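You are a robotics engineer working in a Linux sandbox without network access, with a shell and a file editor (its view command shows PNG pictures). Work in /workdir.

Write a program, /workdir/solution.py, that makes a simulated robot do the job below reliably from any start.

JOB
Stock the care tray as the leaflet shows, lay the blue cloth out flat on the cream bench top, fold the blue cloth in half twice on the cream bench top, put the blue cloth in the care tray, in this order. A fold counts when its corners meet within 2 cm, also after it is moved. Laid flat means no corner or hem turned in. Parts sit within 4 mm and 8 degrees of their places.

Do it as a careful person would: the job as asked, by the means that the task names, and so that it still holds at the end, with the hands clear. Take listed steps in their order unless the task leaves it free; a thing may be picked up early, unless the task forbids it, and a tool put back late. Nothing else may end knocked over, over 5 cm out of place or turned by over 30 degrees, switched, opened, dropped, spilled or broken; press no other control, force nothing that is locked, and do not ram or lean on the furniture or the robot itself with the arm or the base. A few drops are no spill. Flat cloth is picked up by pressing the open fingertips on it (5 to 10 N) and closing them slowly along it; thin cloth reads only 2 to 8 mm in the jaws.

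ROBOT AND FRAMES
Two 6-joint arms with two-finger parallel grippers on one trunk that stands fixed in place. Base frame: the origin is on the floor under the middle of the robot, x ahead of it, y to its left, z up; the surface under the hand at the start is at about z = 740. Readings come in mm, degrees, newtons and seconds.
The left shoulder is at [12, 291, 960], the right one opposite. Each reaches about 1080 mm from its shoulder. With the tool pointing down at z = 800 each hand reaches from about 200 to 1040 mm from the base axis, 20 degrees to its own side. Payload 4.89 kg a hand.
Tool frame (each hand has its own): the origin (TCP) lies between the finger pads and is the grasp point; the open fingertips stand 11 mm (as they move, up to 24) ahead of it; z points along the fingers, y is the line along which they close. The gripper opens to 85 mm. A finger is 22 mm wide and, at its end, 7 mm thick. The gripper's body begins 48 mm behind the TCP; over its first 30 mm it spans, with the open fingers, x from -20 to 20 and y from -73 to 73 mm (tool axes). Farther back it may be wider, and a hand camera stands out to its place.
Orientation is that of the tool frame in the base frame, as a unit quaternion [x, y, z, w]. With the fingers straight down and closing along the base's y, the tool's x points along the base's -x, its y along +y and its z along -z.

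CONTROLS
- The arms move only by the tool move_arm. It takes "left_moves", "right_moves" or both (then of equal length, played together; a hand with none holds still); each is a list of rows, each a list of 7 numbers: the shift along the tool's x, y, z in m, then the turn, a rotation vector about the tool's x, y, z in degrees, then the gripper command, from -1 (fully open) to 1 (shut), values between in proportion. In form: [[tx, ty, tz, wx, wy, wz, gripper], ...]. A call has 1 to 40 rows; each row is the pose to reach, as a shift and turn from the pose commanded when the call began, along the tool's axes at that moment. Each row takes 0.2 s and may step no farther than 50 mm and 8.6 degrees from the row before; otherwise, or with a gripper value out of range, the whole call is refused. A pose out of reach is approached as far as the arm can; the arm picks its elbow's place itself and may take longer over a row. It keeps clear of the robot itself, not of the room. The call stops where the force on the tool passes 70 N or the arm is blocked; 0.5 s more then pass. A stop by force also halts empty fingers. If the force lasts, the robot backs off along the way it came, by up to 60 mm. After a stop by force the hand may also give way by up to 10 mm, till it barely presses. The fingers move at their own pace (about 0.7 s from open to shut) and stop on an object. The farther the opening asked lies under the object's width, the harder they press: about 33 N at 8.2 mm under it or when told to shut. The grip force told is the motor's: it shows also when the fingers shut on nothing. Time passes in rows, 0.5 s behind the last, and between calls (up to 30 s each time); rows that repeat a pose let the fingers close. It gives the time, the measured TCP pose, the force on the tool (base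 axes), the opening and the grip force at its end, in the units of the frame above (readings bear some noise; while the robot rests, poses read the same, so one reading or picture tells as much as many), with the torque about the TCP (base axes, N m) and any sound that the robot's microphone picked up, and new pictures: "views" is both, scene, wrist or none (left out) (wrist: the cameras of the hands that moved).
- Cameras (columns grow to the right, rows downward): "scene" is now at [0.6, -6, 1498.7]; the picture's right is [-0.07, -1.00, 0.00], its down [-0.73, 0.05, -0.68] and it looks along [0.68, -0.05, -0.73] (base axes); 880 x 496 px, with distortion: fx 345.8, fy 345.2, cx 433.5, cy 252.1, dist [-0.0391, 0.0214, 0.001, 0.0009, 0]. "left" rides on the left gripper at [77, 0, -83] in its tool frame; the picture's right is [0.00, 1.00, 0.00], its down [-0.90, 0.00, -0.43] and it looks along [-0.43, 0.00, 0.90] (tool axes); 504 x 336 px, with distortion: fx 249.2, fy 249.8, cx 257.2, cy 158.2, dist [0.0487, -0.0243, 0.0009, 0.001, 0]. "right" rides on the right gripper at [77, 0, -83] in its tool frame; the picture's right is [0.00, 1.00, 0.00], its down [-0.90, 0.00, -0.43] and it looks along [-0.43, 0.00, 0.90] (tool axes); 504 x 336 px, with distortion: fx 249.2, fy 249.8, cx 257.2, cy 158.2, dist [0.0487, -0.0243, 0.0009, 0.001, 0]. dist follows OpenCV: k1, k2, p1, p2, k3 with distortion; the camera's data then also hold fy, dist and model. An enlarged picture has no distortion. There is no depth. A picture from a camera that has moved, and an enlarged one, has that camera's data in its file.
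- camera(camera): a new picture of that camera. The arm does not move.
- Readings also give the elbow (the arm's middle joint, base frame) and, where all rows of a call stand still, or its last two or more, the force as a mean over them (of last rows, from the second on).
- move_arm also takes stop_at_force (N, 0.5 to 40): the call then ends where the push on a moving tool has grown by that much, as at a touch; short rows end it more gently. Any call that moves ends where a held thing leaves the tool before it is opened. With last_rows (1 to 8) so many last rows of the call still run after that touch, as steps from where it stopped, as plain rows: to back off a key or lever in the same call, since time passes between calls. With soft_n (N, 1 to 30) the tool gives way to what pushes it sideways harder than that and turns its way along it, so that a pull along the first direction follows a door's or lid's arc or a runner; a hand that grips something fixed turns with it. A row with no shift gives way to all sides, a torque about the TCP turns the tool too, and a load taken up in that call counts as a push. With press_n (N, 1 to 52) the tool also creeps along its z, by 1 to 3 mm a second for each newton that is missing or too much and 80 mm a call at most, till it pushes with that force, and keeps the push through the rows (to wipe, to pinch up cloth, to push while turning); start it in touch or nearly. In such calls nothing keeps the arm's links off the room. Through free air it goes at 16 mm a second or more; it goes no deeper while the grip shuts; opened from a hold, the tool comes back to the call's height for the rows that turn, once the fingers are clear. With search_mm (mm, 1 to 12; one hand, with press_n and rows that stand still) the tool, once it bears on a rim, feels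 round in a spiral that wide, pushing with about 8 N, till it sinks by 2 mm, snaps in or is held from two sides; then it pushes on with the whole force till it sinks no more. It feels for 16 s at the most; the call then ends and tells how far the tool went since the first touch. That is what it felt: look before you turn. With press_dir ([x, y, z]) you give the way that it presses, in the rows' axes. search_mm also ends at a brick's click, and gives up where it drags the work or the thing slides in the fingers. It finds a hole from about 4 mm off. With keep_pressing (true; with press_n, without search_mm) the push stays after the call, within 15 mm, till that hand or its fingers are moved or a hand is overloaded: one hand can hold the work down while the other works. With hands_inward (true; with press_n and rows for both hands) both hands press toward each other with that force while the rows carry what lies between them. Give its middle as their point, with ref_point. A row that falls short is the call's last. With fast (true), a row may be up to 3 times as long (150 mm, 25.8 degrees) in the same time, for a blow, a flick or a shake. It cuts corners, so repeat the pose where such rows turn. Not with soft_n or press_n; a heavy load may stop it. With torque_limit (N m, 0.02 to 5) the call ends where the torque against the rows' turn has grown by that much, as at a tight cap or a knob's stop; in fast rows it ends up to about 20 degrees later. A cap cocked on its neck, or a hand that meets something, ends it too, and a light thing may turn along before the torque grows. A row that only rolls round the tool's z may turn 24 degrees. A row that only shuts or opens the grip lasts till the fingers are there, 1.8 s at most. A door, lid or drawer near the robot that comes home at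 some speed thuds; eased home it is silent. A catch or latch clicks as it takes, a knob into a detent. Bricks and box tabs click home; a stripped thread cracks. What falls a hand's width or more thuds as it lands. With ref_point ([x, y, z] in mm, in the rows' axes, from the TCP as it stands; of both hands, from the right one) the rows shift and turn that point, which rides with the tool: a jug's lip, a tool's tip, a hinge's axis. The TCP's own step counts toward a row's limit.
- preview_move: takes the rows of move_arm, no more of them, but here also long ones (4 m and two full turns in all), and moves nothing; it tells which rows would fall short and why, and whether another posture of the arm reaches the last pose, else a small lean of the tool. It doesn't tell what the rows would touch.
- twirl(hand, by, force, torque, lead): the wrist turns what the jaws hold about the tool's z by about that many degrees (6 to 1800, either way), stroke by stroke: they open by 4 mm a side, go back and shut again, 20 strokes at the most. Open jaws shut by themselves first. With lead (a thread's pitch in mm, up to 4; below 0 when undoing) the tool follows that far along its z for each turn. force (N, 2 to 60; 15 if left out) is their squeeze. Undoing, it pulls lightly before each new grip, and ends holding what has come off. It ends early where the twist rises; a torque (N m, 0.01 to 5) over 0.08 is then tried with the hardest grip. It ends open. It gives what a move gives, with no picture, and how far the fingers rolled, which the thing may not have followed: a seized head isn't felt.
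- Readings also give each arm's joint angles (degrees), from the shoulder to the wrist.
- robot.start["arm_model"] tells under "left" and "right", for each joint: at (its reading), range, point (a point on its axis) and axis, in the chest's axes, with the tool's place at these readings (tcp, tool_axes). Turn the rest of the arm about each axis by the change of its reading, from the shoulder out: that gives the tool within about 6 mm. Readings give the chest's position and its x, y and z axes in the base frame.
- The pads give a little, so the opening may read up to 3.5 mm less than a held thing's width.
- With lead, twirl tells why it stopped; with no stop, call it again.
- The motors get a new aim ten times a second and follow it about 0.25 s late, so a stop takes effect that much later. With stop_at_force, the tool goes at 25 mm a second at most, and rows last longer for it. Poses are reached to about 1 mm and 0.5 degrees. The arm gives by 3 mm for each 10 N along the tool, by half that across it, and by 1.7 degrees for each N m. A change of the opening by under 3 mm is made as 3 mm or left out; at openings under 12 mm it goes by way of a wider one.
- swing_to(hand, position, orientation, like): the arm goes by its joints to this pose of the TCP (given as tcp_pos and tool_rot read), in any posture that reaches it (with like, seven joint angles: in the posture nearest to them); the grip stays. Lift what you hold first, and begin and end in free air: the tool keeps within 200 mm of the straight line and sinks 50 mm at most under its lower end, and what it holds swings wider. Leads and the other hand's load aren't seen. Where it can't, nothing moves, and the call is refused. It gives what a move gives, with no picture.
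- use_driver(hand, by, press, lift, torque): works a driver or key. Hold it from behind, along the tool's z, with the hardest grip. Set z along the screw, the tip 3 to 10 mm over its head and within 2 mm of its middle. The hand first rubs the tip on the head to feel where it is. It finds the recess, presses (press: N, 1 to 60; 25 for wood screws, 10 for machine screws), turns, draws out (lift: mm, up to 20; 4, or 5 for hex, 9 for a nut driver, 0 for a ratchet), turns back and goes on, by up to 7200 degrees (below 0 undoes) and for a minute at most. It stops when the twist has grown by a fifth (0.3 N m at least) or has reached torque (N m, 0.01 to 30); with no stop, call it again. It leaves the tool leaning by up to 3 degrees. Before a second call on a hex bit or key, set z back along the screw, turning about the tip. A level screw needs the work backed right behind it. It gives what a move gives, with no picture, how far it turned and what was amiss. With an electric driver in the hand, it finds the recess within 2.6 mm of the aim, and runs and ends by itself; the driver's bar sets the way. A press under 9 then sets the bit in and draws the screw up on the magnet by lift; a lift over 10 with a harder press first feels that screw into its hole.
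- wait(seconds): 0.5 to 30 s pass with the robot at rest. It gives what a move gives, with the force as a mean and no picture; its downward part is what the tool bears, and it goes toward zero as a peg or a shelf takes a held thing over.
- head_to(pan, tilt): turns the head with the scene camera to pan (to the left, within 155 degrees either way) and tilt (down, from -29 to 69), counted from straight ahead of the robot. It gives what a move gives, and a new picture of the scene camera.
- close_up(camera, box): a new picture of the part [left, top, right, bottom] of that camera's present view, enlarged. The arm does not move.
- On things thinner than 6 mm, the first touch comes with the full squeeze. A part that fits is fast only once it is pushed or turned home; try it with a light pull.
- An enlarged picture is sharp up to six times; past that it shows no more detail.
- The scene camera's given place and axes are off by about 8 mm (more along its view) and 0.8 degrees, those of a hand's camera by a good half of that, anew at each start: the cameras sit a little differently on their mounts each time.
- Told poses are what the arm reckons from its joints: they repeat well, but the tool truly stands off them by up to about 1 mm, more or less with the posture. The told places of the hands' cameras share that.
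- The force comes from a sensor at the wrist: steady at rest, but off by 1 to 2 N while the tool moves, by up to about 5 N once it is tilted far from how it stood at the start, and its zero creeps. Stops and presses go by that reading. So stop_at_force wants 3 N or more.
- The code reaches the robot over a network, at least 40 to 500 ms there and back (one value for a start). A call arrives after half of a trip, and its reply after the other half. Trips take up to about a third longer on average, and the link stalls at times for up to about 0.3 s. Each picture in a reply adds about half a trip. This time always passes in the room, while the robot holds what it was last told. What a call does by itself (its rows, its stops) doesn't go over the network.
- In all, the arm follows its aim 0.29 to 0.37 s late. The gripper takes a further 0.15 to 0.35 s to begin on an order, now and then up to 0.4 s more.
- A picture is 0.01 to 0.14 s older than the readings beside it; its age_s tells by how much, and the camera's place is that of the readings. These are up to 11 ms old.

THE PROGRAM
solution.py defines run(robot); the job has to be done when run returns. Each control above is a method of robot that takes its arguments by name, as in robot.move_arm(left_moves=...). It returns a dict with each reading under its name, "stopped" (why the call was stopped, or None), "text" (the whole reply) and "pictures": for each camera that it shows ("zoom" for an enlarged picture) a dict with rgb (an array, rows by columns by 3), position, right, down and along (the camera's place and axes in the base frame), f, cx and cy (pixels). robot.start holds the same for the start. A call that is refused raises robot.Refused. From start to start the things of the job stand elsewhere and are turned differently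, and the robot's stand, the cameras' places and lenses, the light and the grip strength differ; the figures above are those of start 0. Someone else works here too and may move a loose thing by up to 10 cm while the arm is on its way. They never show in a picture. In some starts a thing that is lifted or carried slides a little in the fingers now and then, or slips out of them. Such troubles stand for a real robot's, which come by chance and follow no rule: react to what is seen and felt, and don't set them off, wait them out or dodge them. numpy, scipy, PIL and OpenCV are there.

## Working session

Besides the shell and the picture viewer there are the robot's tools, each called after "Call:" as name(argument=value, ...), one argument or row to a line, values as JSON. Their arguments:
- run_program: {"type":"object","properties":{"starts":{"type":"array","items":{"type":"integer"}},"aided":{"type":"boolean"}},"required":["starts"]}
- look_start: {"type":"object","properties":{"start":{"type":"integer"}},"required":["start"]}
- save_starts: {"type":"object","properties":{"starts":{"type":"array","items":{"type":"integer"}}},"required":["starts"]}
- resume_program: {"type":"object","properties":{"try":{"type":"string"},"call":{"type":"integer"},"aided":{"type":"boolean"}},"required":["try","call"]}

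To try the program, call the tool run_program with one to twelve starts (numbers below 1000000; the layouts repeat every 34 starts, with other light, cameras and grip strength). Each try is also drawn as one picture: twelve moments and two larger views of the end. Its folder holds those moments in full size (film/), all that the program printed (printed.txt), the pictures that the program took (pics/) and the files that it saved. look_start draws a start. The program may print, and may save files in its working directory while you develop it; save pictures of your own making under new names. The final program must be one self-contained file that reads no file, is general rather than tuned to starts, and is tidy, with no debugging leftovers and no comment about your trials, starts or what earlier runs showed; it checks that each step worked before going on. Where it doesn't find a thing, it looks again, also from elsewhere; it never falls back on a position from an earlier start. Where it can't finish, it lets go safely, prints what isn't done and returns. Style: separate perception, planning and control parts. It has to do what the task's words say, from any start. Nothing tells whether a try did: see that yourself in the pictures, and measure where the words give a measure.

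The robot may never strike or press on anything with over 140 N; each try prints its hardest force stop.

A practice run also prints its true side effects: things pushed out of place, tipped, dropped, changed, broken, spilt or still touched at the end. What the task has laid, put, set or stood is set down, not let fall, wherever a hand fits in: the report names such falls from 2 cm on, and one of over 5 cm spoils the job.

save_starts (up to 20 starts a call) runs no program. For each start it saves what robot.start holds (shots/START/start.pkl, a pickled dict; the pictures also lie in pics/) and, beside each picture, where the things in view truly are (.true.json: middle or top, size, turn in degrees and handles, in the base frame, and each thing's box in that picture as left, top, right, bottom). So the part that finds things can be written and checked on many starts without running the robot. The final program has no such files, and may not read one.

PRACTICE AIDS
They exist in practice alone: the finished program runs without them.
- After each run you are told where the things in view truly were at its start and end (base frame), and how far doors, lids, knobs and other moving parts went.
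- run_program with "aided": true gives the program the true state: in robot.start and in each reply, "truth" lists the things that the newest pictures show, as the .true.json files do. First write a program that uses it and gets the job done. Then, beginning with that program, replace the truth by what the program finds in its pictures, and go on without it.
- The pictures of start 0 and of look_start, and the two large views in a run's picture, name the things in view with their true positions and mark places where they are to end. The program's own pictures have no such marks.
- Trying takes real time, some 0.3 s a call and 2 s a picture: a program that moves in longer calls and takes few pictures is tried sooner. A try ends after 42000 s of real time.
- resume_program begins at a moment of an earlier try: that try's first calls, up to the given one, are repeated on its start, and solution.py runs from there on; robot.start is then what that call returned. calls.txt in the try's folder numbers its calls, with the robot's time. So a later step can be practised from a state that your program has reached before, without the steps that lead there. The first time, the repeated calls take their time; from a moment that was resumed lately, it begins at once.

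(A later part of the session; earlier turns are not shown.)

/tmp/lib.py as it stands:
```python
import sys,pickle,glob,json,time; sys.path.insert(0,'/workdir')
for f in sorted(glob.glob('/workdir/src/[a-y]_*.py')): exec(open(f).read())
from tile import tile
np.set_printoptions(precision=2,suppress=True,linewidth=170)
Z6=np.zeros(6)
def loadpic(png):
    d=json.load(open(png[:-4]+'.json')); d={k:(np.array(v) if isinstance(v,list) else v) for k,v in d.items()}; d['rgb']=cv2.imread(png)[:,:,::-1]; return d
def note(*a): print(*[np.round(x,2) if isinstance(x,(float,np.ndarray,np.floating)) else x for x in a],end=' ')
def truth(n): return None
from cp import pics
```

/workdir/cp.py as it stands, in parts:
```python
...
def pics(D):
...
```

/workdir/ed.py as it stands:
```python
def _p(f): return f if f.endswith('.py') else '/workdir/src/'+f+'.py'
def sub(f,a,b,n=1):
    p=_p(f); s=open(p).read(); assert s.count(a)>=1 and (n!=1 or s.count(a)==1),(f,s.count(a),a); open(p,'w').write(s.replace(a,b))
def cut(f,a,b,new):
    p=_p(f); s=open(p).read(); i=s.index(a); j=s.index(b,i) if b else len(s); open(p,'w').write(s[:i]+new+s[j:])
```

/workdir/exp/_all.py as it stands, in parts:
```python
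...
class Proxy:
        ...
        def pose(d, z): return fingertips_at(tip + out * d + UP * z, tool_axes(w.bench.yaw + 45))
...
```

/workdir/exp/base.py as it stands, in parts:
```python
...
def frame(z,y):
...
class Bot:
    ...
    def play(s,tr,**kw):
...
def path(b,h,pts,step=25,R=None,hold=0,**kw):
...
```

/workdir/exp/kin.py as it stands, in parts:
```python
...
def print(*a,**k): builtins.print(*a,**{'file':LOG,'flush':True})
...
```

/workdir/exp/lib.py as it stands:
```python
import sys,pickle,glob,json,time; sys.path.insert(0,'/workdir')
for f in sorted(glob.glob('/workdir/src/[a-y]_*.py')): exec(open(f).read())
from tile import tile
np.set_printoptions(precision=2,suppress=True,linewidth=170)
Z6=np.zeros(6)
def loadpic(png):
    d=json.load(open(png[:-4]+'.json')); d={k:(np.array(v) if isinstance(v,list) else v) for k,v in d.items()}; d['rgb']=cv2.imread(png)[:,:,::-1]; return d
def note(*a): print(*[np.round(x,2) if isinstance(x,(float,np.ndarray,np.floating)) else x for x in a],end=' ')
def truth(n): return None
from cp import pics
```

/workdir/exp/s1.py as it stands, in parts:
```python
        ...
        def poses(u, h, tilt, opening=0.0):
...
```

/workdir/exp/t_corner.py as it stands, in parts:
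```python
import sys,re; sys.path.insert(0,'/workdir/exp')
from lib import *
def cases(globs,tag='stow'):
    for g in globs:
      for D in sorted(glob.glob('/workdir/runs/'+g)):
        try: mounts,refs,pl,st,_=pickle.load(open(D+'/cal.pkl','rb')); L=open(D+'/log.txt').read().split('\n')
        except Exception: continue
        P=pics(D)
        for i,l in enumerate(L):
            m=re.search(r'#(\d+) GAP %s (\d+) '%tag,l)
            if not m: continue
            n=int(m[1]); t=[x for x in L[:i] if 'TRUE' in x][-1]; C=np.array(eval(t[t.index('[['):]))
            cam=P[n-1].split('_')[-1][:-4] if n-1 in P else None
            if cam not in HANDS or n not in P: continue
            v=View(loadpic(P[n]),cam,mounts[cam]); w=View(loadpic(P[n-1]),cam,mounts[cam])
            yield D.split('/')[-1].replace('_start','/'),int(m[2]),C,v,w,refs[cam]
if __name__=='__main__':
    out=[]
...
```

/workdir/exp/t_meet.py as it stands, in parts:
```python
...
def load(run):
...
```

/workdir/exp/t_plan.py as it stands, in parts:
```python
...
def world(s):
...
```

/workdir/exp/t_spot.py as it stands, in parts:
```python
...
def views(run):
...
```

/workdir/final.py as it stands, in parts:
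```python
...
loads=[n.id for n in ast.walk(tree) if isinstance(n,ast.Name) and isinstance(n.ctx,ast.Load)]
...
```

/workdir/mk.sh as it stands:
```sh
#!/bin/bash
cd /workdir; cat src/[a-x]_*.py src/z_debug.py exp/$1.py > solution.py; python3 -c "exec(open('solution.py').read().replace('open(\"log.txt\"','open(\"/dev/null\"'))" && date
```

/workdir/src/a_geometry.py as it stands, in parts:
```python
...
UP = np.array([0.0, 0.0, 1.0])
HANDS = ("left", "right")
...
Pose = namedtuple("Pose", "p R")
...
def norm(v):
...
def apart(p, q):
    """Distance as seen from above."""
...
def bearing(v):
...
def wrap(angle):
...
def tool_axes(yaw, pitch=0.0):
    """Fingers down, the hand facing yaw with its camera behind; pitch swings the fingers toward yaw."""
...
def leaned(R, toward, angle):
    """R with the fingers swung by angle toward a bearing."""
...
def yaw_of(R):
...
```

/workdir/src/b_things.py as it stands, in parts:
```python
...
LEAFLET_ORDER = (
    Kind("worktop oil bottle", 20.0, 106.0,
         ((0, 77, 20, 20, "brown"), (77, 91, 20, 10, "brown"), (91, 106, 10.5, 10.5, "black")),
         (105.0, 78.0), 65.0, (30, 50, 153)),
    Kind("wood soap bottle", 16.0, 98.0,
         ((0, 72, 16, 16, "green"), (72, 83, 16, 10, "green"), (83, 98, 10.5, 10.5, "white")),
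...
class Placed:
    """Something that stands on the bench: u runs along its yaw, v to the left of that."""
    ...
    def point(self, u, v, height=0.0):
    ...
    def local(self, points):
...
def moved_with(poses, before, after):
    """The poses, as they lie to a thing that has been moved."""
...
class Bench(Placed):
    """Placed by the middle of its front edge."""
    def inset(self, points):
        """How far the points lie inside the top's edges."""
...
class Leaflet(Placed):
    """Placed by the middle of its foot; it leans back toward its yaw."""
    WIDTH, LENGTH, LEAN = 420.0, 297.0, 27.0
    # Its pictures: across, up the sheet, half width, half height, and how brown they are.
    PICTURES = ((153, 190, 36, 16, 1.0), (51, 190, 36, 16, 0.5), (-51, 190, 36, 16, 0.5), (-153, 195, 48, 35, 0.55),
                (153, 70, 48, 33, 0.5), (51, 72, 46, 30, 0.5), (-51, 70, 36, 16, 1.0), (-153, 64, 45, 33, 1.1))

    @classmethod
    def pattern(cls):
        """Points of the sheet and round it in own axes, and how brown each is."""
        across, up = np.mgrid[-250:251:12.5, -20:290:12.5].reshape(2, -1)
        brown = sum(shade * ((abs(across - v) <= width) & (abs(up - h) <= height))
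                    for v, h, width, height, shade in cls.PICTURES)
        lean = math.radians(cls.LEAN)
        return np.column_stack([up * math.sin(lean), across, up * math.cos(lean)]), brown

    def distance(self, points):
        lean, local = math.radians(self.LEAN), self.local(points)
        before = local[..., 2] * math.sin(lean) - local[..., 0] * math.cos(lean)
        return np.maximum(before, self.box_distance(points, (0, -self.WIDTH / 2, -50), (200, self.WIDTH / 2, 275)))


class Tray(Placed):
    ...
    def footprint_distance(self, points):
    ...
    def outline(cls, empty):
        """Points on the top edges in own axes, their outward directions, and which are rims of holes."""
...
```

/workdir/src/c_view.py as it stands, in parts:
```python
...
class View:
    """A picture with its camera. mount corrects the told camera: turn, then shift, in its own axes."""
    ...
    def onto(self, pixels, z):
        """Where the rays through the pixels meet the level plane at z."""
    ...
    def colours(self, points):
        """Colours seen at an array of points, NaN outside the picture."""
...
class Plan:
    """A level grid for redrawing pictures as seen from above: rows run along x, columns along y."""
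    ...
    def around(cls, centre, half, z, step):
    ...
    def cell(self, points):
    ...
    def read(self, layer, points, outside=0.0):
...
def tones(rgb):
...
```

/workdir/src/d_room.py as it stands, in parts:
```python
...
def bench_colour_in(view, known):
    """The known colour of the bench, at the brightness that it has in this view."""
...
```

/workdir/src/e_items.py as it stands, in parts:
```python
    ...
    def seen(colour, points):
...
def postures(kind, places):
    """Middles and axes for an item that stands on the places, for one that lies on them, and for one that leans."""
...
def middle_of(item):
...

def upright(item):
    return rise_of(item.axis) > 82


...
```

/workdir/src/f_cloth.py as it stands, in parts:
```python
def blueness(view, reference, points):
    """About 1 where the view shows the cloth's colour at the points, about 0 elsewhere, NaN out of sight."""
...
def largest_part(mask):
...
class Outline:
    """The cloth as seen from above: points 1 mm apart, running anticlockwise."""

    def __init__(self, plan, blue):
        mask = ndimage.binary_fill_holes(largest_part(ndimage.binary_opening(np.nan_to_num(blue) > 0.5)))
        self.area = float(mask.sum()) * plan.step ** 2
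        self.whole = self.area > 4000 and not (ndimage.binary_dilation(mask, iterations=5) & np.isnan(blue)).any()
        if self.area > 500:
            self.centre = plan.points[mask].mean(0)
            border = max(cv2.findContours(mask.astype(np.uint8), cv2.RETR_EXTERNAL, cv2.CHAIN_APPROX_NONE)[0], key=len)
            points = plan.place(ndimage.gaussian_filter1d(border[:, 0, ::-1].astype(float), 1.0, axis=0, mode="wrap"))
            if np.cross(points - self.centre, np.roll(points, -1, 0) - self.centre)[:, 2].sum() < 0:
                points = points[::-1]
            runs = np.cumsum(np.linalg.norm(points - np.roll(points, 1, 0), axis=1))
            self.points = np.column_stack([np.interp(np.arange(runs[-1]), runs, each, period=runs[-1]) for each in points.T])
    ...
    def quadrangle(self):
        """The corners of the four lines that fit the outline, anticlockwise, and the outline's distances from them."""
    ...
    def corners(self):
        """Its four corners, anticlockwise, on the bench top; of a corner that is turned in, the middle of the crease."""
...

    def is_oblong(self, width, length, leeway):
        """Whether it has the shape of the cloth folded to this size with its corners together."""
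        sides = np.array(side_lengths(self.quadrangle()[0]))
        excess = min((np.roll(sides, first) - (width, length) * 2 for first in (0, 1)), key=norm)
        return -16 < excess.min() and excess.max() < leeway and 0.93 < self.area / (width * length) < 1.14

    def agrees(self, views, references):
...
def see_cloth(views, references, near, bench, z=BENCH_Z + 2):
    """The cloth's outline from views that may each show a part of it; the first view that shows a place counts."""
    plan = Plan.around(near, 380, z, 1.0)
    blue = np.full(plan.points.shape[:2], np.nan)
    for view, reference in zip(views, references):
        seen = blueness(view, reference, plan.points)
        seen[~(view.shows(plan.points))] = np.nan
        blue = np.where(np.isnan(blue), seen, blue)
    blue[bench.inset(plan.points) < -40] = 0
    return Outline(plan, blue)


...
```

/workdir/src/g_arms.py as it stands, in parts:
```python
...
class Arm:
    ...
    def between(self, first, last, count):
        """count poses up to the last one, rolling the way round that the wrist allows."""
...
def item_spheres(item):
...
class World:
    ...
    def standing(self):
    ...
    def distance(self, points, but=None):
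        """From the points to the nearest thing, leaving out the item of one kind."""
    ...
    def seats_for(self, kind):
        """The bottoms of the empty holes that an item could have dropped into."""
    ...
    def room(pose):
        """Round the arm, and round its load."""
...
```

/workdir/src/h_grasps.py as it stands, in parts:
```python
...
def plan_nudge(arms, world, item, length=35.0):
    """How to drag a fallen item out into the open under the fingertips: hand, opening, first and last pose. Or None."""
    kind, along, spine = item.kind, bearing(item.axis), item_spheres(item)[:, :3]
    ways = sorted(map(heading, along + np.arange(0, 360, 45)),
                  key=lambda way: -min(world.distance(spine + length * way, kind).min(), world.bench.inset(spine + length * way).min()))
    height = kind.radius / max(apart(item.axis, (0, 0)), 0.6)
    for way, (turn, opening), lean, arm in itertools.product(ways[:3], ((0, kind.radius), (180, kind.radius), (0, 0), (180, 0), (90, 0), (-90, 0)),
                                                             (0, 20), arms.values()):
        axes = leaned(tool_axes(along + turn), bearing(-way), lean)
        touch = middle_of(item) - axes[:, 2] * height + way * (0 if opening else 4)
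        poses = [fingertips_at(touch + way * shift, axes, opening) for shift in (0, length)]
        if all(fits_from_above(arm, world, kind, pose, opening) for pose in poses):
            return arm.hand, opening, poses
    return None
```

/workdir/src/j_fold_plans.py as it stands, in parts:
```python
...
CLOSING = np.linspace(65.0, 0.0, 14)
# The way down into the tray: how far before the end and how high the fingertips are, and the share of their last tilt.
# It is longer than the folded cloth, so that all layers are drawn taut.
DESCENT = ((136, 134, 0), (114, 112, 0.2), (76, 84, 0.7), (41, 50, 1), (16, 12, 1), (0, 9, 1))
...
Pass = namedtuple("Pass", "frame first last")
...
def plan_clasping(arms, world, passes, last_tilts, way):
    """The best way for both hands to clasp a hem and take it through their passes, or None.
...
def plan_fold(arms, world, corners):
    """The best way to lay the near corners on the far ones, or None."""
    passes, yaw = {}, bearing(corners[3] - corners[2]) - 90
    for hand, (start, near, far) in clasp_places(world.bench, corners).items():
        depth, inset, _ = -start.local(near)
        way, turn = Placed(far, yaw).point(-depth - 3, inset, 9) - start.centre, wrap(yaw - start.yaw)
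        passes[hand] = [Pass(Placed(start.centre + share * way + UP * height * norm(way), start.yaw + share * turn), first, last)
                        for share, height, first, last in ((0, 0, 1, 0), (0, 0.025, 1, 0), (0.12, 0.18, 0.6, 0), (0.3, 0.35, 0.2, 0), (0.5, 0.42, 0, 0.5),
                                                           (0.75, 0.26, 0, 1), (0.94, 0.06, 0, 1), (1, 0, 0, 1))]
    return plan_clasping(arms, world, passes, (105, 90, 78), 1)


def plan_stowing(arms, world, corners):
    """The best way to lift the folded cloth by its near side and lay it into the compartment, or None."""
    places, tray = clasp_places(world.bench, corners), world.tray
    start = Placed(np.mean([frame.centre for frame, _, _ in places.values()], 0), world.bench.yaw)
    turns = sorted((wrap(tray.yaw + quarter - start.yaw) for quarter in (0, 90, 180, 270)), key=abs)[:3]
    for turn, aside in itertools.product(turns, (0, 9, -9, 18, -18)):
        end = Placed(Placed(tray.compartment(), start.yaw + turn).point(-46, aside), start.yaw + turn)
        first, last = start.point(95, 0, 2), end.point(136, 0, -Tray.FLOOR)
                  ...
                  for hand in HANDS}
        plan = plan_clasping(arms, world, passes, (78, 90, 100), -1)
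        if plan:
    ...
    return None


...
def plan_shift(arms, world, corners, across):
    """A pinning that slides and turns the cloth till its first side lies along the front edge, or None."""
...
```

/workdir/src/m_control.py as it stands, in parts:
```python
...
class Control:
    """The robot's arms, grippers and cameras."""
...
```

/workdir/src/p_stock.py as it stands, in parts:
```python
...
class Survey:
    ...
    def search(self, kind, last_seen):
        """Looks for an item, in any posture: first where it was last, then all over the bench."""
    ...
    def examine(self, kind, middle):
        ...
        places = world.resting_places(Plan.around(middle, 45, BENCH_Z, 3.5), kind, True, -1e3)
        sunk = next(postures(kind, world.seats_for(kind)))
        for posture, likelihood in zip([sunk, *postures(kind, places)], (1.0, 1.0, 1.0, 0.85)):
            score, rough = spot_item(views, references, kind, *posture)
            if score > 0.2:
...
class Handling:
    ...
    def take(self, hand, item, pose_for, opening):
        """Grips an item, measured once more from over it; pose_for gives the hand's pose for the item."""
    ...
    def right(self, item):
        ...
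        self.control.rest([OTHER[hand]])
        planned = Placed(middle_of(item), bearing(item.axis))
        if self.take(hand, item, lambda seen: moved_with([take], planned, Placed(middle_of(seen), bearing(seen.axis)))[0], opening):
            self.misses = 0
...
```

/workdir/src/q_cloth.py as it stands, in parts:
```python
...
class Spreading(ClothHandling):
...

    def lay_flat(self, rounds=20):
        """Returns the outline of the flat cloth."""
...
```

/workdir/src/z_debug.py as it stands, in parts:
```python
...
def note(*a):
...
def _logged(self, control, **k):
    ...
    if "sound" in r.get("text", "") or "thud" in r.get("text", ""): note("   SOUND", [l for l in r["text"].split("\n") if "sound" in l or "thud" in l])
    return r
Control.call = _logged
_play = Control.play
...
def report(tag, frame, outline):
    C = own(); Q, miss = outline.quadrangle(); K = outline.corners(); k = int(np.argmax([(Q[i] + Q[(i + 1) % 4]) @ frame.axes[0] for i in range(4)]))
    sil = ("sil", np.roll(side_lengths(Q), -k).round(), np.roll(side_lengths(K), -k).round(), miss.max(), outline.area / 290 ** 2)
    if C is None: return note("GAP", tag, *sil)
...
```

View /workdir/v/a.png

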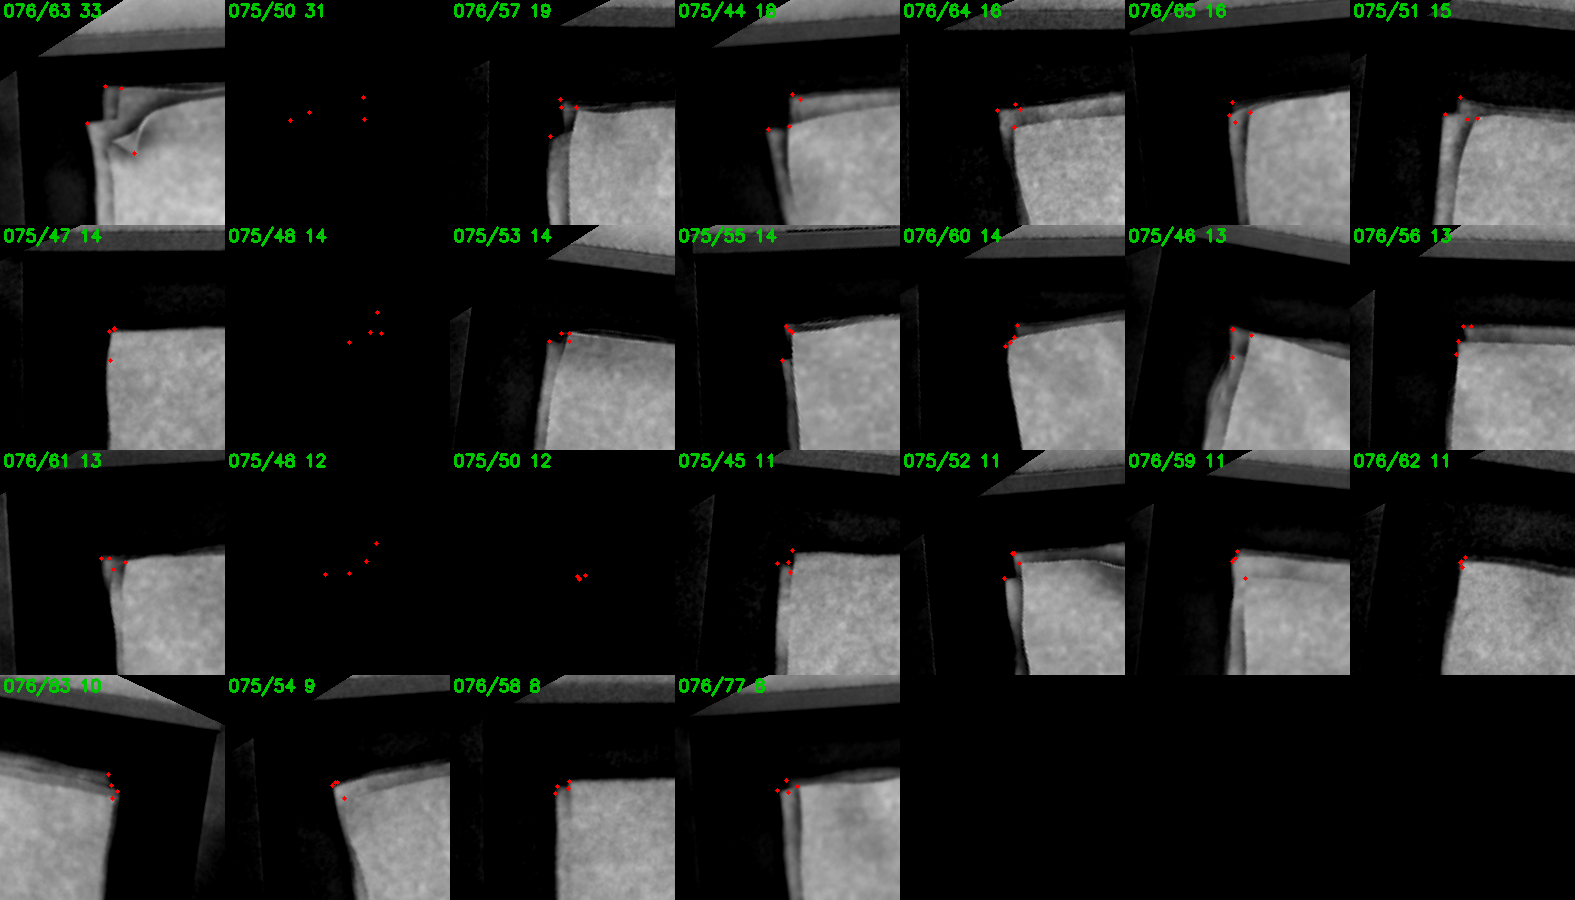

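```bash
cd /workdir && ls runs/075_start48/pics | tail -3; grep -cE "camera|close_up|head_to" runs/075_start48/calls.txt; ls runs/075_start48/pics/*.png | wc -l; ls runs/075_start48/pics | head -9 | tail -3
cat > exp/t_fringe.py <<'EOF'
import sys; sys.path.insert(0,'/workdir/exp')
from t_corner import *
def allcases():
    for g in('06[5-9]_*','07*'):
      for D in sorted(glob.glob('/workdir/runs/'+g)):
        try: mounts,refs,pl,st,_=pickle.load(open(D+'/cal.pkl','rb')); L=open(D+'/log.txt').read().split('\n')
        except Exception: continue
        P=pics(D); k=0
        for i,l in enumerate(L):
            if 'FLAT' in l: k=0
            m=re.search(r'#(\d+) GAP (fold|stow) (.*?)sil',l)
            if not m: continue
            n=int(m[1]); k+=1
            gap=max(map(int,re.findall(r'(?:^|\()(\d+) \[',m[3])),default=-1)
            cam=P[n-1].split('_')[-1][:-4] if n-1 in P else None
            if cam not in HANDS or n not in P: continue
            v=View(loadpic(P[n]),cam,mounts[cam])
            near=v.onto(v.size/2,742)[0]
            o=see_cloth([v],[bench_colour_in(v,refs[cam])],near,Bench(*pl[0]),750 if k==3 else 742)
            if not o.whole or abs(o.area/(84100/(2 if k==1 else 4))-1.03)>0.15: continue
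            yield D.split('/')[-1].replace('_start','/'),k,gap,v,o
def measure(view,outline,T):
    plan = Plan.around(outline.centre, 175, outline.centre[2], 0.5)
    inside = cv2.fillPoly(np.zeros(plan.points.shape[:2], np.uint8), [plan.cell(outline.points)[:, ::-1].round().astype(np.int32)], 1)
    depth = ndimage.distance_transform_edt(inside) * plan.step
    G = ndimage.gaussian_gradient_magnitude(np.nan_to_num(tones(view.colours(plan.points)[...,1:].mean(-1))), 2.4)/plan.step
    noise=np.percentile(G[depth>30],99)
    steep=G>T
    top=plan.points[largest_part(ndimage.binary_opening((inside>0)&~steep,iterations=2))]
    Q=outline.quadrangle()[0]
    return noise,depth[steep].max(),max(np.linalg.norm(top-c,axis=1).min() for c in Q),outline.quadrangle()[1].max()
if __name__=='__main__':
    R=[]
    for name,k,gap,v,o in allcases():
        R.append((k,-gap,name,measure(v,o,0.025),measure(v,o,0.035)[1:3]))
    for k,g,name,a,b in sorted(R): print(k,name,-g,'n%.3f d%.0f c%.0f m%.0f'%a,'d%.0f c%.0f'%b,end=' | ')
EOF
python3 exp/t_fringe.py
```

```text
994_left.png
995_right.json
995_right.png
385
388
003_scene.json
003_scene.png
004_scene.json
1 076/61 21 n0.019 d55 c6 m9 d38 c5 | 1 076/62 21 n0.016 d3 c4 m5 d2 c4 | 1 076/64 21 n0.020 d70 c7 m5 d6 c7 | 1 075/49 20 n0.017 d66 c8 m7 d14 c8 | 1 075/46 19 n0.015 d20 c9 m8 d6 c9 | 1 076/60 18 n0.019 d53 c10 m7 d20 c7 | 1 076/63 17 n0.028 d63 c6 m8 d52 c6 | 1 075/52 16 n0.018 d40 c8 m12 d7 c8 | 1 076/57 16 n0.017 d71 c5 m5 d4 c5 | 1 076/58 14 n0.017 d20 c4 m4 d4 c4 | 1 075/44 13 n0.017 d44 c4 m4 d4 c4 | 1 075/53 13 n0.027 d71 c7 m4 d68 c7 | 1 075/55 13 n0.016 d44 c9 m7 d8 c9 | 1 076/83 12 n0.019 d66 c5 m7 d4 c4 | 1 075/47 10 n0.019 d64 c7 m5 d14 c6 | 1 076/77 10 n0.017 d28 c7 m5 d4 c6 | 1 076/59 9 n0.016 d26 c6 m9 d2 c6 |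 1 076/65 9 n0.020 d61 c11 m9 d24 c11 | 1 075/51 8 n0.018 d66 c5 m4 d4 c5 | 1 075/54 8 n0.018 d40 c7 m7 d20 c7 | 1 076/56 8 n0.018 d47 c14 m6 d5 c12 | 1 075/45 4 n0.019 d60 c8 m6 d4 c8 | 1 072/32 -1 n0.018 d56 c8 m9 d2 c7 | 1 072/33 -1 n0.017 d48 c7 m7 d12 c7 | 1 072/34 -1 n0.022 d60 c7 m10 d8 c7 | 1 072/35 -1 n0.024 d71 c4 m4 d3 c3 | 1 072/36 -1 n0.019 d63 c9 m5 d4 c6 | 1 072/38 -1 n0.019 d70 c4 m3 d14 c3 | 1 072/39 -1 n0.017 d36 c8 m6 d5 c8 | 1 072/40 -1 n0.016 d18 c5 m5 d6 c5 | 1 072/41 -1 n0.016 d26 c6 m4 d4 c6 | 1 072/42 -1 n0.021 d65 c7 m7 d13 c7 | 2 076/63 25 n0.020 d52 c5 m6 d10 c4 | 2 076/64 19 n0.021 d62 c3 m3 d6 c3 | 2 076/65 18 n0.019 d32 c5 m8 d6 c5 | 2 075/47 17 n0.020 d64 c10 m8 d16 c10 | 2 076/60 17 n0.019 d62 c5 m4 d2 c4 | 2 075/46 16 n0.016 d37 c3 m3 d7 c3 | 2 076/61 16 n0.017 d20 c5 m6 d5 c4 | 2 075/51 15 n0.020 d52 c8 m4 d8 c3 | 2 075/44 14 n0.017 d20 c4 m5 d6 c3 | 2 075/55 14 n0.016 d20 c6 m2 d5 c6 | 2 076/83 14 n0.019 d24 c10 m2 d11 c4 | 2 075/53 12 n0.016 d16 c6 m5 d4 c6 | 2 076/56 12 n0.017 d18 c5 m4 d6 c5 | 2 076/57 12 n0.018 d41 c11 m7 d6 c11 | 2 076/62 12 n0.017 d44 c4 m6 d4 c3 | 2 076/77 12 n0.019 d33 c5 m3 d5 c4 | 2 075/52 11 n0.015 d18 c8 m6 d8 c7 | 2 075/45 9 n0.019 d48 c6 m4 d16 c5 | 2 076/58 9 n0.017 d26 c6 m4 d6 c6 | 2 076/59 9 n0.017 d51 c4 m3 d5 c3 | 2 075/54 8 n0.018 d24 c4 m3 d4 c3 | 2 072/32 -1 n0.016 d4 c4 m5 d4 c3 | 2 072/33 -1 n0.018 d50 c9 m4 d12 c8 | 2 072/34 -1 n0.021 d55 c8 m5 d10 c8 | 2 072/35 -1 n0.021 d54 c6 m4 d24 c6 | 2 072/36 -1 n0.019 d30 c7 m6 d7 c7 | 2 072/38 -1 n0.018 d35 c3 m5 d2 c2 | 2 072/39 -1 n0.019 d33 c5 m4 d16 c5 | 2 072/40 -1 n0.017 d22 c4 m2 d3 c4 | 2 072/41 -1 n0.018 d48 c4 m6 d6 c4 | 2 072/42 -1 n0.022 d56 c4 m3 d6 c3 | 3 076/63 33 n0.018 d32 c29 m7 d24 c27 | 3 076/57 19 n0.019 d63 c16 m7 d10 c16 | 3 075/44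 18 n0.015 d21 c18 m8 d10 c12 | 3 076/64 16 n0.022 d62 c13 m3 d11 c7 | 3 076/65 16 n0.016 d10 c13 m2 d10 c13 | 3 075/51 15 n0.020 d40 c17 m4 d12 c17 | 3 075/47 14 n0.018 d20 c5 m2 d5 c5 | 3 075/53 14 n0.021 d61 c10 m5 d7 c9 | 3 075/55 14 n0.017 d18 c10 m4 d6 c9 | 3 076/60 14 n0.019 d49 c9 m4 d6 c9 | 3 075/46 13 n0.021 d71 c13 m3 d10 c13 | 3 076/56 13 n0.019 d30 c13 m6 d8 c13 | 3 076/61 13 n0.017 d24 c11 m2 d8 c11 | 3 075/45 11 n0.020 d50 c10 m4 d6 c9 | 3 075/52 11 n0.021 d57 c12 m4 d23 c11 | 3 076/59 11 n0.016 d11 c5 m4 d10 c5 | 3 076/62 11 n0.021 d58 c8 m3 d5 c7 | 3 076/83 10 n0.016 d10 c14 m5 d9 c7 | 3 075/54 9 n0.018 d10 c6 m2 d9 c5 | 3 076/58 8 n0.017 d20 c7 m2 d6 c5 | 3 076/77 8 n0.016 d27 c12 m4 d9 c11 | 3 072/32 -1 n0.018 d46 c11 m6 d8 c11 | 3 072/33 -1 n0.024 d70 c11 m2 d22 c6 | 3 072/34 -1 n0.017 d20 c17 m6 d10 c9 | 3 072/35 -1 n0.021 d69 c6 m2 d8 c5 | 3 072/36 -1 n0.021 d53 c6 m4 d11 c5 | 3 072/38 -1 n0.020 d60 c8 m3 d6 c8 | 3 072/39 -1 n0.019 d47 c9 m3 d10 c8 | 3 072/40 -1 n0.021 d49 c6 m1 d16 c6 | 3 072/41 -1 n0.018 d26 c11 m3 d7 c10 | 3 072/42 -1 n0.020 d37 c6 m4 d17 c6 | 
```

```bash
cd /workdir && python3 - <<'EOF'
import glob,re,numpy as np
for D in sorted(glob.glob('runs/07[56]_*')):
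    L=open(D+'/log.txt').read().split('\n'); out=[]
    for i,l in enumerate(L):
        if l.endswith('FLAT'):
            j=next((k for k in range(i,len(L)) if 'CLASP' in L[k]),len(L))
            f=[x for x in L[:i] if 'FACT' in x][-1]; t=[x for x in L[:i] if 'TRUE' in x][-1]
            z=lambda t: np.array(eval(t[t.index('[['):]))[:,2].astype(int)-740
            print(D[5:],re.sub(r'\.(?=[],])','',f[f.index('FACT')+5:]),z(t),'then',[(x.split()[3],int(z(x).max())) for x in L[i:j] if 'TRUE' in x], sum('SMOOTH' in x for x in L[:i]))
EOF
```

```text
075_start44 1.01 0.99 sides [291,289,293,289] skew 8.29 blunt [-0,-2,1,3] [1 1 6 7] then [('0.97', 6), ('0.98', 7)] 2
075_start45 1.01 0.98 sides [288,290,291,288] skew 11.5 blunt [1,4,1,-1] [4 4 1 1] then [('0.96', 4), ('0.98', 1)] 3
075_start46 1.02 0.99 sides [293,288,290,291] skew -10.9 blunt [1,1,2,-0] [5 1 1 1] then [('0.98', 4), ('0.97', 1)] 6
075_start47 1.00 0.98 sides [286,289,290,288] skew 16.2 blunt [1,4,-0,2] [ 2  9 11  1] then [('0.97', 13), ('0.97', 13)] 4
075_start48 1.02 0.98 sides [291,288,296,290] skew 9.81 blunt [1,1,1,1] [11  1  2  1] then [('0.98', 10), ('0.97', 10)] 10
075_start48 1.01 0.99 sides [293,288,290,290] skew 4.71 blunt [2,-2,3,-0] [1 1 6 4] then [('0.95', 7), ('0.97', 5)] 16
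075_start49 1.01 0.98 sides [290,289,286,285] skew 8.84 blunt [3,2,3,4] [3 1 1 1] then [('0.98', 3), ('0.96', 1)] 6
075_start50 1.02 1.00 sides [289,288,290,292] skew 5.60 blunt [1,4,4,1] [10  1  1  1] then [('0.99', 10), ('0.99', 10)] 18
075_start50 1.02 0.99 sides [294,289,289,290] skew -3.51 blunt [5,5,3,1] [14  1  4  1] then [('0.98', 13), ('0.96', 13)] 25
075_start51 1.00 0.98 sides [287,285,288,285] skew 14.4 blunt [3,6,-1,5] [1 1 2 1] then [('0.94', 1), ('0.97', 2), ('0.97', 3)] 4
075_start52 1.00 0.98 sides [289,290,294,292] skew -12.3 blunt [3,-2,2,-1] [8 1 5 8] then [('0.97', 8), ('0.96', 8)] 6
075_start53 0.99 0.97 sides [290,282,294,287] skew 18.4 blunt [1,3,-1,5] [ 1 11  1  1] then [('0.96', 9), ('0.95', 9)] 4
075_start54 1.00 0.98 sides [289,288,290,286] skew 10.1 blunt [1,5,4,6] [4 1 3 1] then [('0.96', 3), ('0.97', 4)] 4
075_start55 1.01 0.99 sides [292,288,288,289] skew 14.7 blunt [-0,2,1,5] [ 1  4  1 11] then [('0.99', 11), ('0.99', 11)] 4
076_start56 1.00 0.98 sides [290,289,287,283] skew -16.5 blunt [3,1,6,-0] [5 1 5 1] then [('0.98', 5), ('0.97', 5)] 4
076_start57 1.02 0.99 sides [288,289,288,286] skew -4.24 blunt [8,6,3,4] [1 1 1 6] then [('0.98', 6), ('0.98', 6)] 6
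076_start58 1.02 0.99 sides [291,288,290,288] skew -15.7 blunt [3,1,6,2] [2 1 1 1] then [('0.98', 2), ('0.97', 2)] 4
076_start59 1.00 0.98 sides [292,292,287,288] skew 5.98 blunt [4,-1,-1,-2] [ 1  2  5 11] then [('0.96', 11), ('0.96', 11)] 2
076_start60 0.99 0.97 sides [282,290,289,285] skew -13.4 blunt [3,5,0,2] [6 2 1 6] then [('0.96', 6), ('0.93', 6)] 4
076_start61 1.01 0.99 sides [289,286,288,291] skew -13.9 blunt [3,1,4,1] [1 1 5 1] then [('0.98', 5), ('0.96', 1)] 3
076_start62 1.01 0.98 sides [295,289,294,285] skew -8.16 blunt [2,3,1,2] [4 1 4 3] then [('0.98', 7), ('0.97', 4)] 6
076_start63 1.00 0.98 sides [289,290,290,286] skew 2.32 blunt [-0,2,7,2] [1 1 1 1] then [('0.97', 2), ('0.95', 2)] 24
076_start64 1.02 0.99 sides [289,289,288,287] skew 12.5 blunt [3,3,1,4] [3 1 1 1] then [('0.99', 3), ('0.99', 3)] 15
076_start65 1.00 0.98 sides [287,290,288,296] skew 22.8 blunt [2,5,-1,3] [ 6  1 12  7] then [('0.96', 14), ('0.96', 12)] 4
076_start77 1.00 0.98 sides [293,289,291,287] skew -15.1 blunt [4,2,5,1] [5 1 4 1] then [('0.97', 5), ('0.97', 5)] 4
076_start83 1.00 0.98 sides [292,289,291,291] skew -9.77 blunt [-1,-1,3,1] [7 1 8 3] then [('0.97', 9), ('0.96', 8)] 6
```

```bash
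cd /workdir && for d in runs/07[256]_*; do echo -n "${d#runs/0}:$(grep -cE 'TRAIL .*\(|SPREAD .*True|SCRAPE.*True' $d/log.txt) "; done; echo; python3 - <<'EOF'
from ed import *
sub('f_cloth','''    """The cloth as seen from above: points 1 mm apart, running anticlockwise."""

    def __init__(self, plan, blue):
        mask = ndimage.binary_fill_holes(largest_part(ndimage.binary_opening(np.nan_to_num(blue) > 0.5)))
        self.area = float(mask.sum()) * plan.step ** 2
''','''    """The cloth as seen from above: points 1 mm apart, running anticlockwise, with the closest view of it."""

    def __init__(self, plan, blue, view):
        mask = ndimage.binary_fill_holes(largest_part(ndimage.binary_opening(np.nan_to_num(blue) > 0.5)))
        self.area, self.view = float(mask.sum()) * plan.step ** 2, view
''')
sub('f_cloth','''    def is_oblong(self''','''    def top_shortfall(self):
        """How far the top layer, which ends where the shading changes sharply, stays from the corners."""
        plan = Plan.around(self.centre, 175, self.centre[2], 0.5)
        border = plan.cell(self.points)[:, ::-1].round().astype(np.int32)
        inside = cv2.fillPoly(np.zeros(plan.points.shape[:2], np.uint8), [border], 1) > 0
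        shading = np.nan_to_num(tones(self.view.colours(plan.points)[..., 1:].mean(-1)))
        even = ndimage.gaussian_gradient_magnitude(shading, 2.4) < 0.03 * plan.step
        top = plan.points[largest_part(ndimage.binary_opening(inside & even, iterations=2))]
        return max(np.linalg.norm(top - corner, axis=1).min(initial=1e3) for corner in self.quadrangle()[0])

    def is_oblong(self''')
sub('f_cloth','''        return -16 < excess.min() and excess.max() < leeway and 0.93 < self.area / (width * length) < 1.14
''','''        return (-16 < excess.min() and excess.max() < leeway and 0.93 < self.area / (width * length) < 1.14
                and self.top_shortfall() < 18.5)
''')
sub('f_cloth','Outline(plan, blue)','Outline(plan, blue, views[0])')
sub('q_cloth','rounds=20','rounds=40')
sub('z_debug','miss.max(), outline.area / 290 ** 2)','miss.max(), outline.top_shortfall())')
sub('z_debug','''    return r
Control.call = _logged''','''    for t in r.get("truth") or []:
        if "centre" in t and "yaw" in t and (t["name"] == "care tray" or any(t["name"] == k.name for k in LEAFLET_ORDER)):
            h = next((h for h in HANDS if self.loads[h] and self.loads[h].kind.name == t["name"]), None)
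            old = _T.get(t["name"]); now = (np.array(t["centre"], float), t["yaw"], h and yaw_of(self.pose(h).R), _N[0]); _T[t["name"]] = now
            if old is None: continue
            if h or old[2] is not None:
                hh = h or _H[0]; _H[0] = hh
                if "touch" not in t["name"]: 
                    d = wrap(now[1] - old[1] - ((yaw_of(self.pose(hh).R) - old[2]) if old[2] is not None else 0))
                    if abs(d) > 1.6: note("ROLL", t["name"], "grip" if old[2] is None else "carry" if h else "seat", d)
            elif norm(now[0] - old[0]) > 1.5 or abs(wrap(now[1] - old[1])) > 1.5: note("BUMP", t["name"], "since", old[3], now[0] - old[0], wrap(now[1] - old[1]))
    return r
_T, _H = {}, [None]
Control.call = _logged''')
sub('b_things','WIDTH, LENGTH, LEAN = 420.0, 297.0, 27.0','WIDTH, LEAN = 420.0, 27.0')
EOF
python3 final.py; awk 'length>130{print FILENAME":"FNR": "$0}' src/[a-x]_*.py | grep -v 'note(\|truth('
```

```text
72_start32:3 72_start33:4 72_start34:9 72_start35:6 72_start36:2 72_start37:15 72_start38:3 72_start39:4 72_start40:2 72_start41:5 72_start42:3 72_start43:4 75_start44:3 75_start45:3 75_start46:8 75_start47:3 75_start48:19 75_start49:5 75_start50:21 75_start51:3 75_start52:17 75_start53:8 75_start54:3 75_start55:2 76_start56:5 76_start57:8 76_start58:3 76_start59:3 76_start60:4 76_start61:3 76_start62:3 76_start63:12 76_start64:5 76_start65:3 76_start77:4 76_start83:4 
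unused globals []
hole undefined {'BLOCK_TOP'} unused set()
3000 lines; over 130: 19
src/b_things.py:8: # hole: its place in the tray; hold: height of the grasp; label: lower and upper end of its white field, and the angle that it spans.
src/b_things.py:108:         return bool((self.footprint_distance(points) < 2 - self.WALL).all() and (self.local(points)[:, 0] < self.BLOCK_FROM + 2).all())
src/e_items.py:26:     samples = [(top_colour, 2 * facing, np.mean([seen(top_colour, top + 0.6 * top_radius * way) for way in (toward, -toward, side, -side)], 0),
src/f_cloth.py:126:                 and abs(apart(*corners[::2]) - apart(*corners[1::2])) < 14 + 6 * leeway and max(map(self.bluntness, corners)) < SMALLEST_EAR)
src/f_cloth.py:205:     points = plan.points[largest_part(ndimage.binary_opening(np.nan_to_num(blueness(view, reference, plan.points)) > 0.5, iterations=3))]
src/h_grasps.py:131:                   key=lambda way: -min(world.distance(spine + length * way, kind).min(), world.bench.inset(spine + length * way).min()))
src/h_grasps.py:133:     for way, (turn, opening), lean, arm in itertools.product(ways[:3], ((0, kind.radius), (180, kind.radius), (0, 0), (180, 0), (90, 0), (-90, 0)),
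src/j_fold_plans.py:103:                         for share, height, first, last in ((0, 0, 1, 0), (0, 0.025, 1, 0), (0.12, 0.18, 0.6, 0), (0.3, 0.35, 0.2, 0), (0.5, 0.42, 0, 0.5),
src/j_fold_plans.py:119:         frames = ([(Placed(start.point(u, 0, height), start.yaw), share, 0) for u, height, share in ((0, 0, 1), (0, 7, 1), (25, 50, 0.6), (75, 115, 0.1))]
src/j_fold_plans.py:122:         passes = {hand: [Pass(Placed(frame.point(*start.local(places[hand][0].centre)), frame.yaw), *tilts) for frame, *tilts in frames]
src/j_fold_plans.py:131:     return np.array([bench.point(u - OVERHANG, across + side * width / 2) for u, side in ((0, 1), (0, -1), (length, -1), (length, 1))])
src/j_fold_plans.py:166:             options += [(cost + left[0] + right[0], {"left": left[1], "right": right[1]}) for left, right in itertools.product(*ways)]
src/p_stock.py:166:                 if item and all(item_distance(other, middle_of(item)) > 0 for other in world.standing() if other.kind is not kind):
src/p_stock.py:351:         if self.take(hand, item, lambda seen: moved_with([take], planned, Placed(middle_of(seen), bearing(seen.axis)))[0], opening):
src/p_stock.py:367:                 control.play({hand: [Pose(now.p + share * (last.p - first.p), now.R) for share in np.linspace(-0.4, 1, 15).clip(0)]},
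src/q_cloth.py:33:                 box = [self.near + (x, y, 0) for x in (-0.45 * distance, 0.45 * distance) for y in (-0.45 * distance, 0.45 * distance)]
src/q_cloth.py:109:             path = [poses[0]] * 4 + [pose for leg in legs[hand] for pose in self.arms[hand].between(*leg, count)] + [poses[-1]] * 2
src/q_cloth.py:192:         shifts = [plan_shift(arms, world, np.roll(corners, -first, 0), lane) for first in (index, index - 1) for lane in lanes[:1]]
src/q_cloth.py:360:             shifts = [(plan_shift(arms, world, corners, lanes[0]), side) for corners, side in zip(choices, sides)] if lanes else []
```

```bash
cd /workdir && python3 - <<'EOF'
from ed import *
sub('b_things','''# hole: its place in the tray; hold: height of the grasp; label: lower and upper end of its white field, and the angle that it spans.''',
'''# hole: its place in the tray; hold: height of the grasp;
# label: lower and upper end of its white field, and the angle that it spans.''')
sub('b_things','''        return bool((self.footprint_distance(points) < 2 - self.WALL).all() and (self.local(points)[:, 0] < self.BLOCK_FROM + 2).all())''',
'''        return self.footprint_distance(points).max() < 2 - self.WALL and self.local(points)[:, 0].max() < self.BLOCK_FROM + 2''')
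sub('e_items','''    samples = [(top_colour, 2 * facing, np.mean(''','''    samples = [(top_colour, 2 * facing,
                np.mean(''')
sub('f_cloth',''' < 14 + 6 * leeway and max(map(''',''' < 14 + 6 * leeway
                and max(map(''')
sub('f_cloth','''    points = plan.points[largest_part(ndimage.binary_opening(np.nan_to_num(blueness(view, reference, plan.points)) > 0.5, iterations=3))]''',
'''    blue = np.nan_to_num(blueness(view, reference, plan.points)) > 0.5
    points = plan.points[largest_part(ndimage.binary_opening(blue, iterations=3))]''')
cut('h_grasps','''    kind, along, spine = item.kind''','''        axes = leaned(tool_axes(along + turn)''','''    def room(way):
        spine = item_spheres(item)[:, :3] + length * way
        return min(world.distance(spine, kind).min(), world.bench.inset(spine).min())

    kind, along = item.kind, bearing(item.axis)
    ways = sorted(map(heading, along + np.arange(0, 360, 45)), key=room, reverse=True)
    height = kind.radius / max(apart(item.axis, (0, 0)), 0.6)
    fingers = ((0, kind.radius), (180, kind.radius), (0, 0), (180, 0), (90, 0), (-90, 0))
    for way, (turn, opening), lean, arm in itertools.product(ways[:3], fingers, (0, 20), arms.values()):
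''')
sub('j_fold_plans','''# The way down into the tray:''','''# The way of a hem that is folded over: how far along and how high it is, as shares of its whole way, and the shares
# of the fingers' first and last tilt.
ARCH = ((0, 0, 1, 0), (0, 0.025, 1, 0), (0.12, 0.18, 0.6, 0), (0.3, 0.35, 0.2, 0),
        (0.5, 0.42, 0, 0.5), (0.75, 0.26, 0, 1), (0.94, 0.06, 0, 1), (1, 0, 0, 1))
# The way up with the folded cloth: how far in and how high the fingertips are, and the share of their first tilt.
ASCENT = ((0, 0, 1), (0, 7, 1), (25, 50, 0.6), (75, 115, 0.1))
# The way down into the tray:''')
cut('j_fold_plans','''                        for share, height, first, last in ((0, 0, 1, 0)''','''    return plan_clasping(arms, world, passes, (105''','''                        for share, height, first, last in ARCH]
''')
cut('j_fold_plans','''        frames = ([(Placed(start.point(u, 0, height)''','''        plan = plan_clasping(arms, world, passes, (78''','''        up = [(Placed(start.point(u, 0, height), start.yaw), share, 0) for u, height, share in ASCENT]
        down = [(Placed(end.point(u, 0, height), end.yaw), 0, share) for u, height, share in DESCENT]
        passes = {hand: [Pass(Placed(frame.point(*start.local(places[hand][0].centre)), frame.yaw), *tilts)
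                         for frame, *tilts in up + over + down] for hand in HANDS}
''')
sub('j_fold_plans','''across + side * width / 2) for u, side in''','''across + side * width / 2)
                     for u, side in''')
sub('j_fold_plans','''"right": right[1]}) for left, right in itertools.product(*ways)]''','''"right": right[1]})
                        for left, right in itertools.product(*ways)]''')
sub('p_stock','''        sunk = next(postures(kind, world.seats_for(kind)))
''','''        sunk = next(postures(kind, world.seats_for(kind)))
        others = [other for other in world.standing() if other.kind is not kind]
''')
sub('p_stock','''> 0 for other in world.standing() if other.kind is not kind):''','''> 0 for other in others):''')
sub('p_stock','''        planned = Placed(middle_of(item), bearing(item.axis))
        if self.take(hand, item, lambda seen: moved_with([take], planned, Placed(middle_of(seen), bearing(seen.axis)))[0], opening):''',
'''        if self.take(hand, item, lambda seen: moved_with([take], lie_of(item), lie_of(seen))[0], opening):''')
sub('e_items','''def upright(item):''','''def lie_of(item):
    return Placed(middle_of(item), bearing(item.axis))


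def upright(item):''')
sub('p_stock','''                control.play({hand: [Pose(now.p + share * (last.p - first.p), now.R) for share in np.linspace(-0.4, 1, 15).clip(0)]},
                             press_n=5)''','''                shares = np.linspace(-0.4, 1, 15).clip(0)
                control.play({hand: [Pose(now.p + share * (last.p - first.p), now.R) for share in shares]}, press_n=5)''')
sub('q_cloth','''[self.near + (x, y, 0) for x in (-0.45 * distance, 0.45 * distance) for y in (-0.45 * distance, 0.45 * distance)]''',
'''self.near + 0.45 * distance * np.array([(x, y, 0) for x in (-1, 1) for y in (-1, 1)])''')
sub('q_cloth','''            path = [poses[0]] * 4 + [pose for leg in legs[hand] for pose in self.arms[hand].between(*leg, count)] + [poses[-1]] * 2
            paths[hand] = [Pose(pose.p + UP * 6, pose.R) for pose in path]''','''            path = [pose for leg in legs[hand] for pose in self.arms[hand].between(*leg, count)]
            paths[hand] = [Pose(pose.p + UP * 6, pose.R) for pose in [poses[0]] * 4 + path + [poses[-1]] * 2]''')
sub('q_cloth','''            shifts = [(plan_shift(arms, world, corners, lanes[0]), side) for corners, side in zip(choices, sides)] if lanes else []''',
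'''            shifts = [(plan_shift(arms, world, corners, lane), side)
                      for corners, side in zip(choices, sides) for lane in lanes[:1]]''')
EOF
python3 final.py; ./mk.sh w1
```

```text
unused globals []
hole undefined {'BLOCK_TOP'} unused set()
3018 lines; over 130: 1
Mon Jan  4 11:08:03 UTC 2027
```

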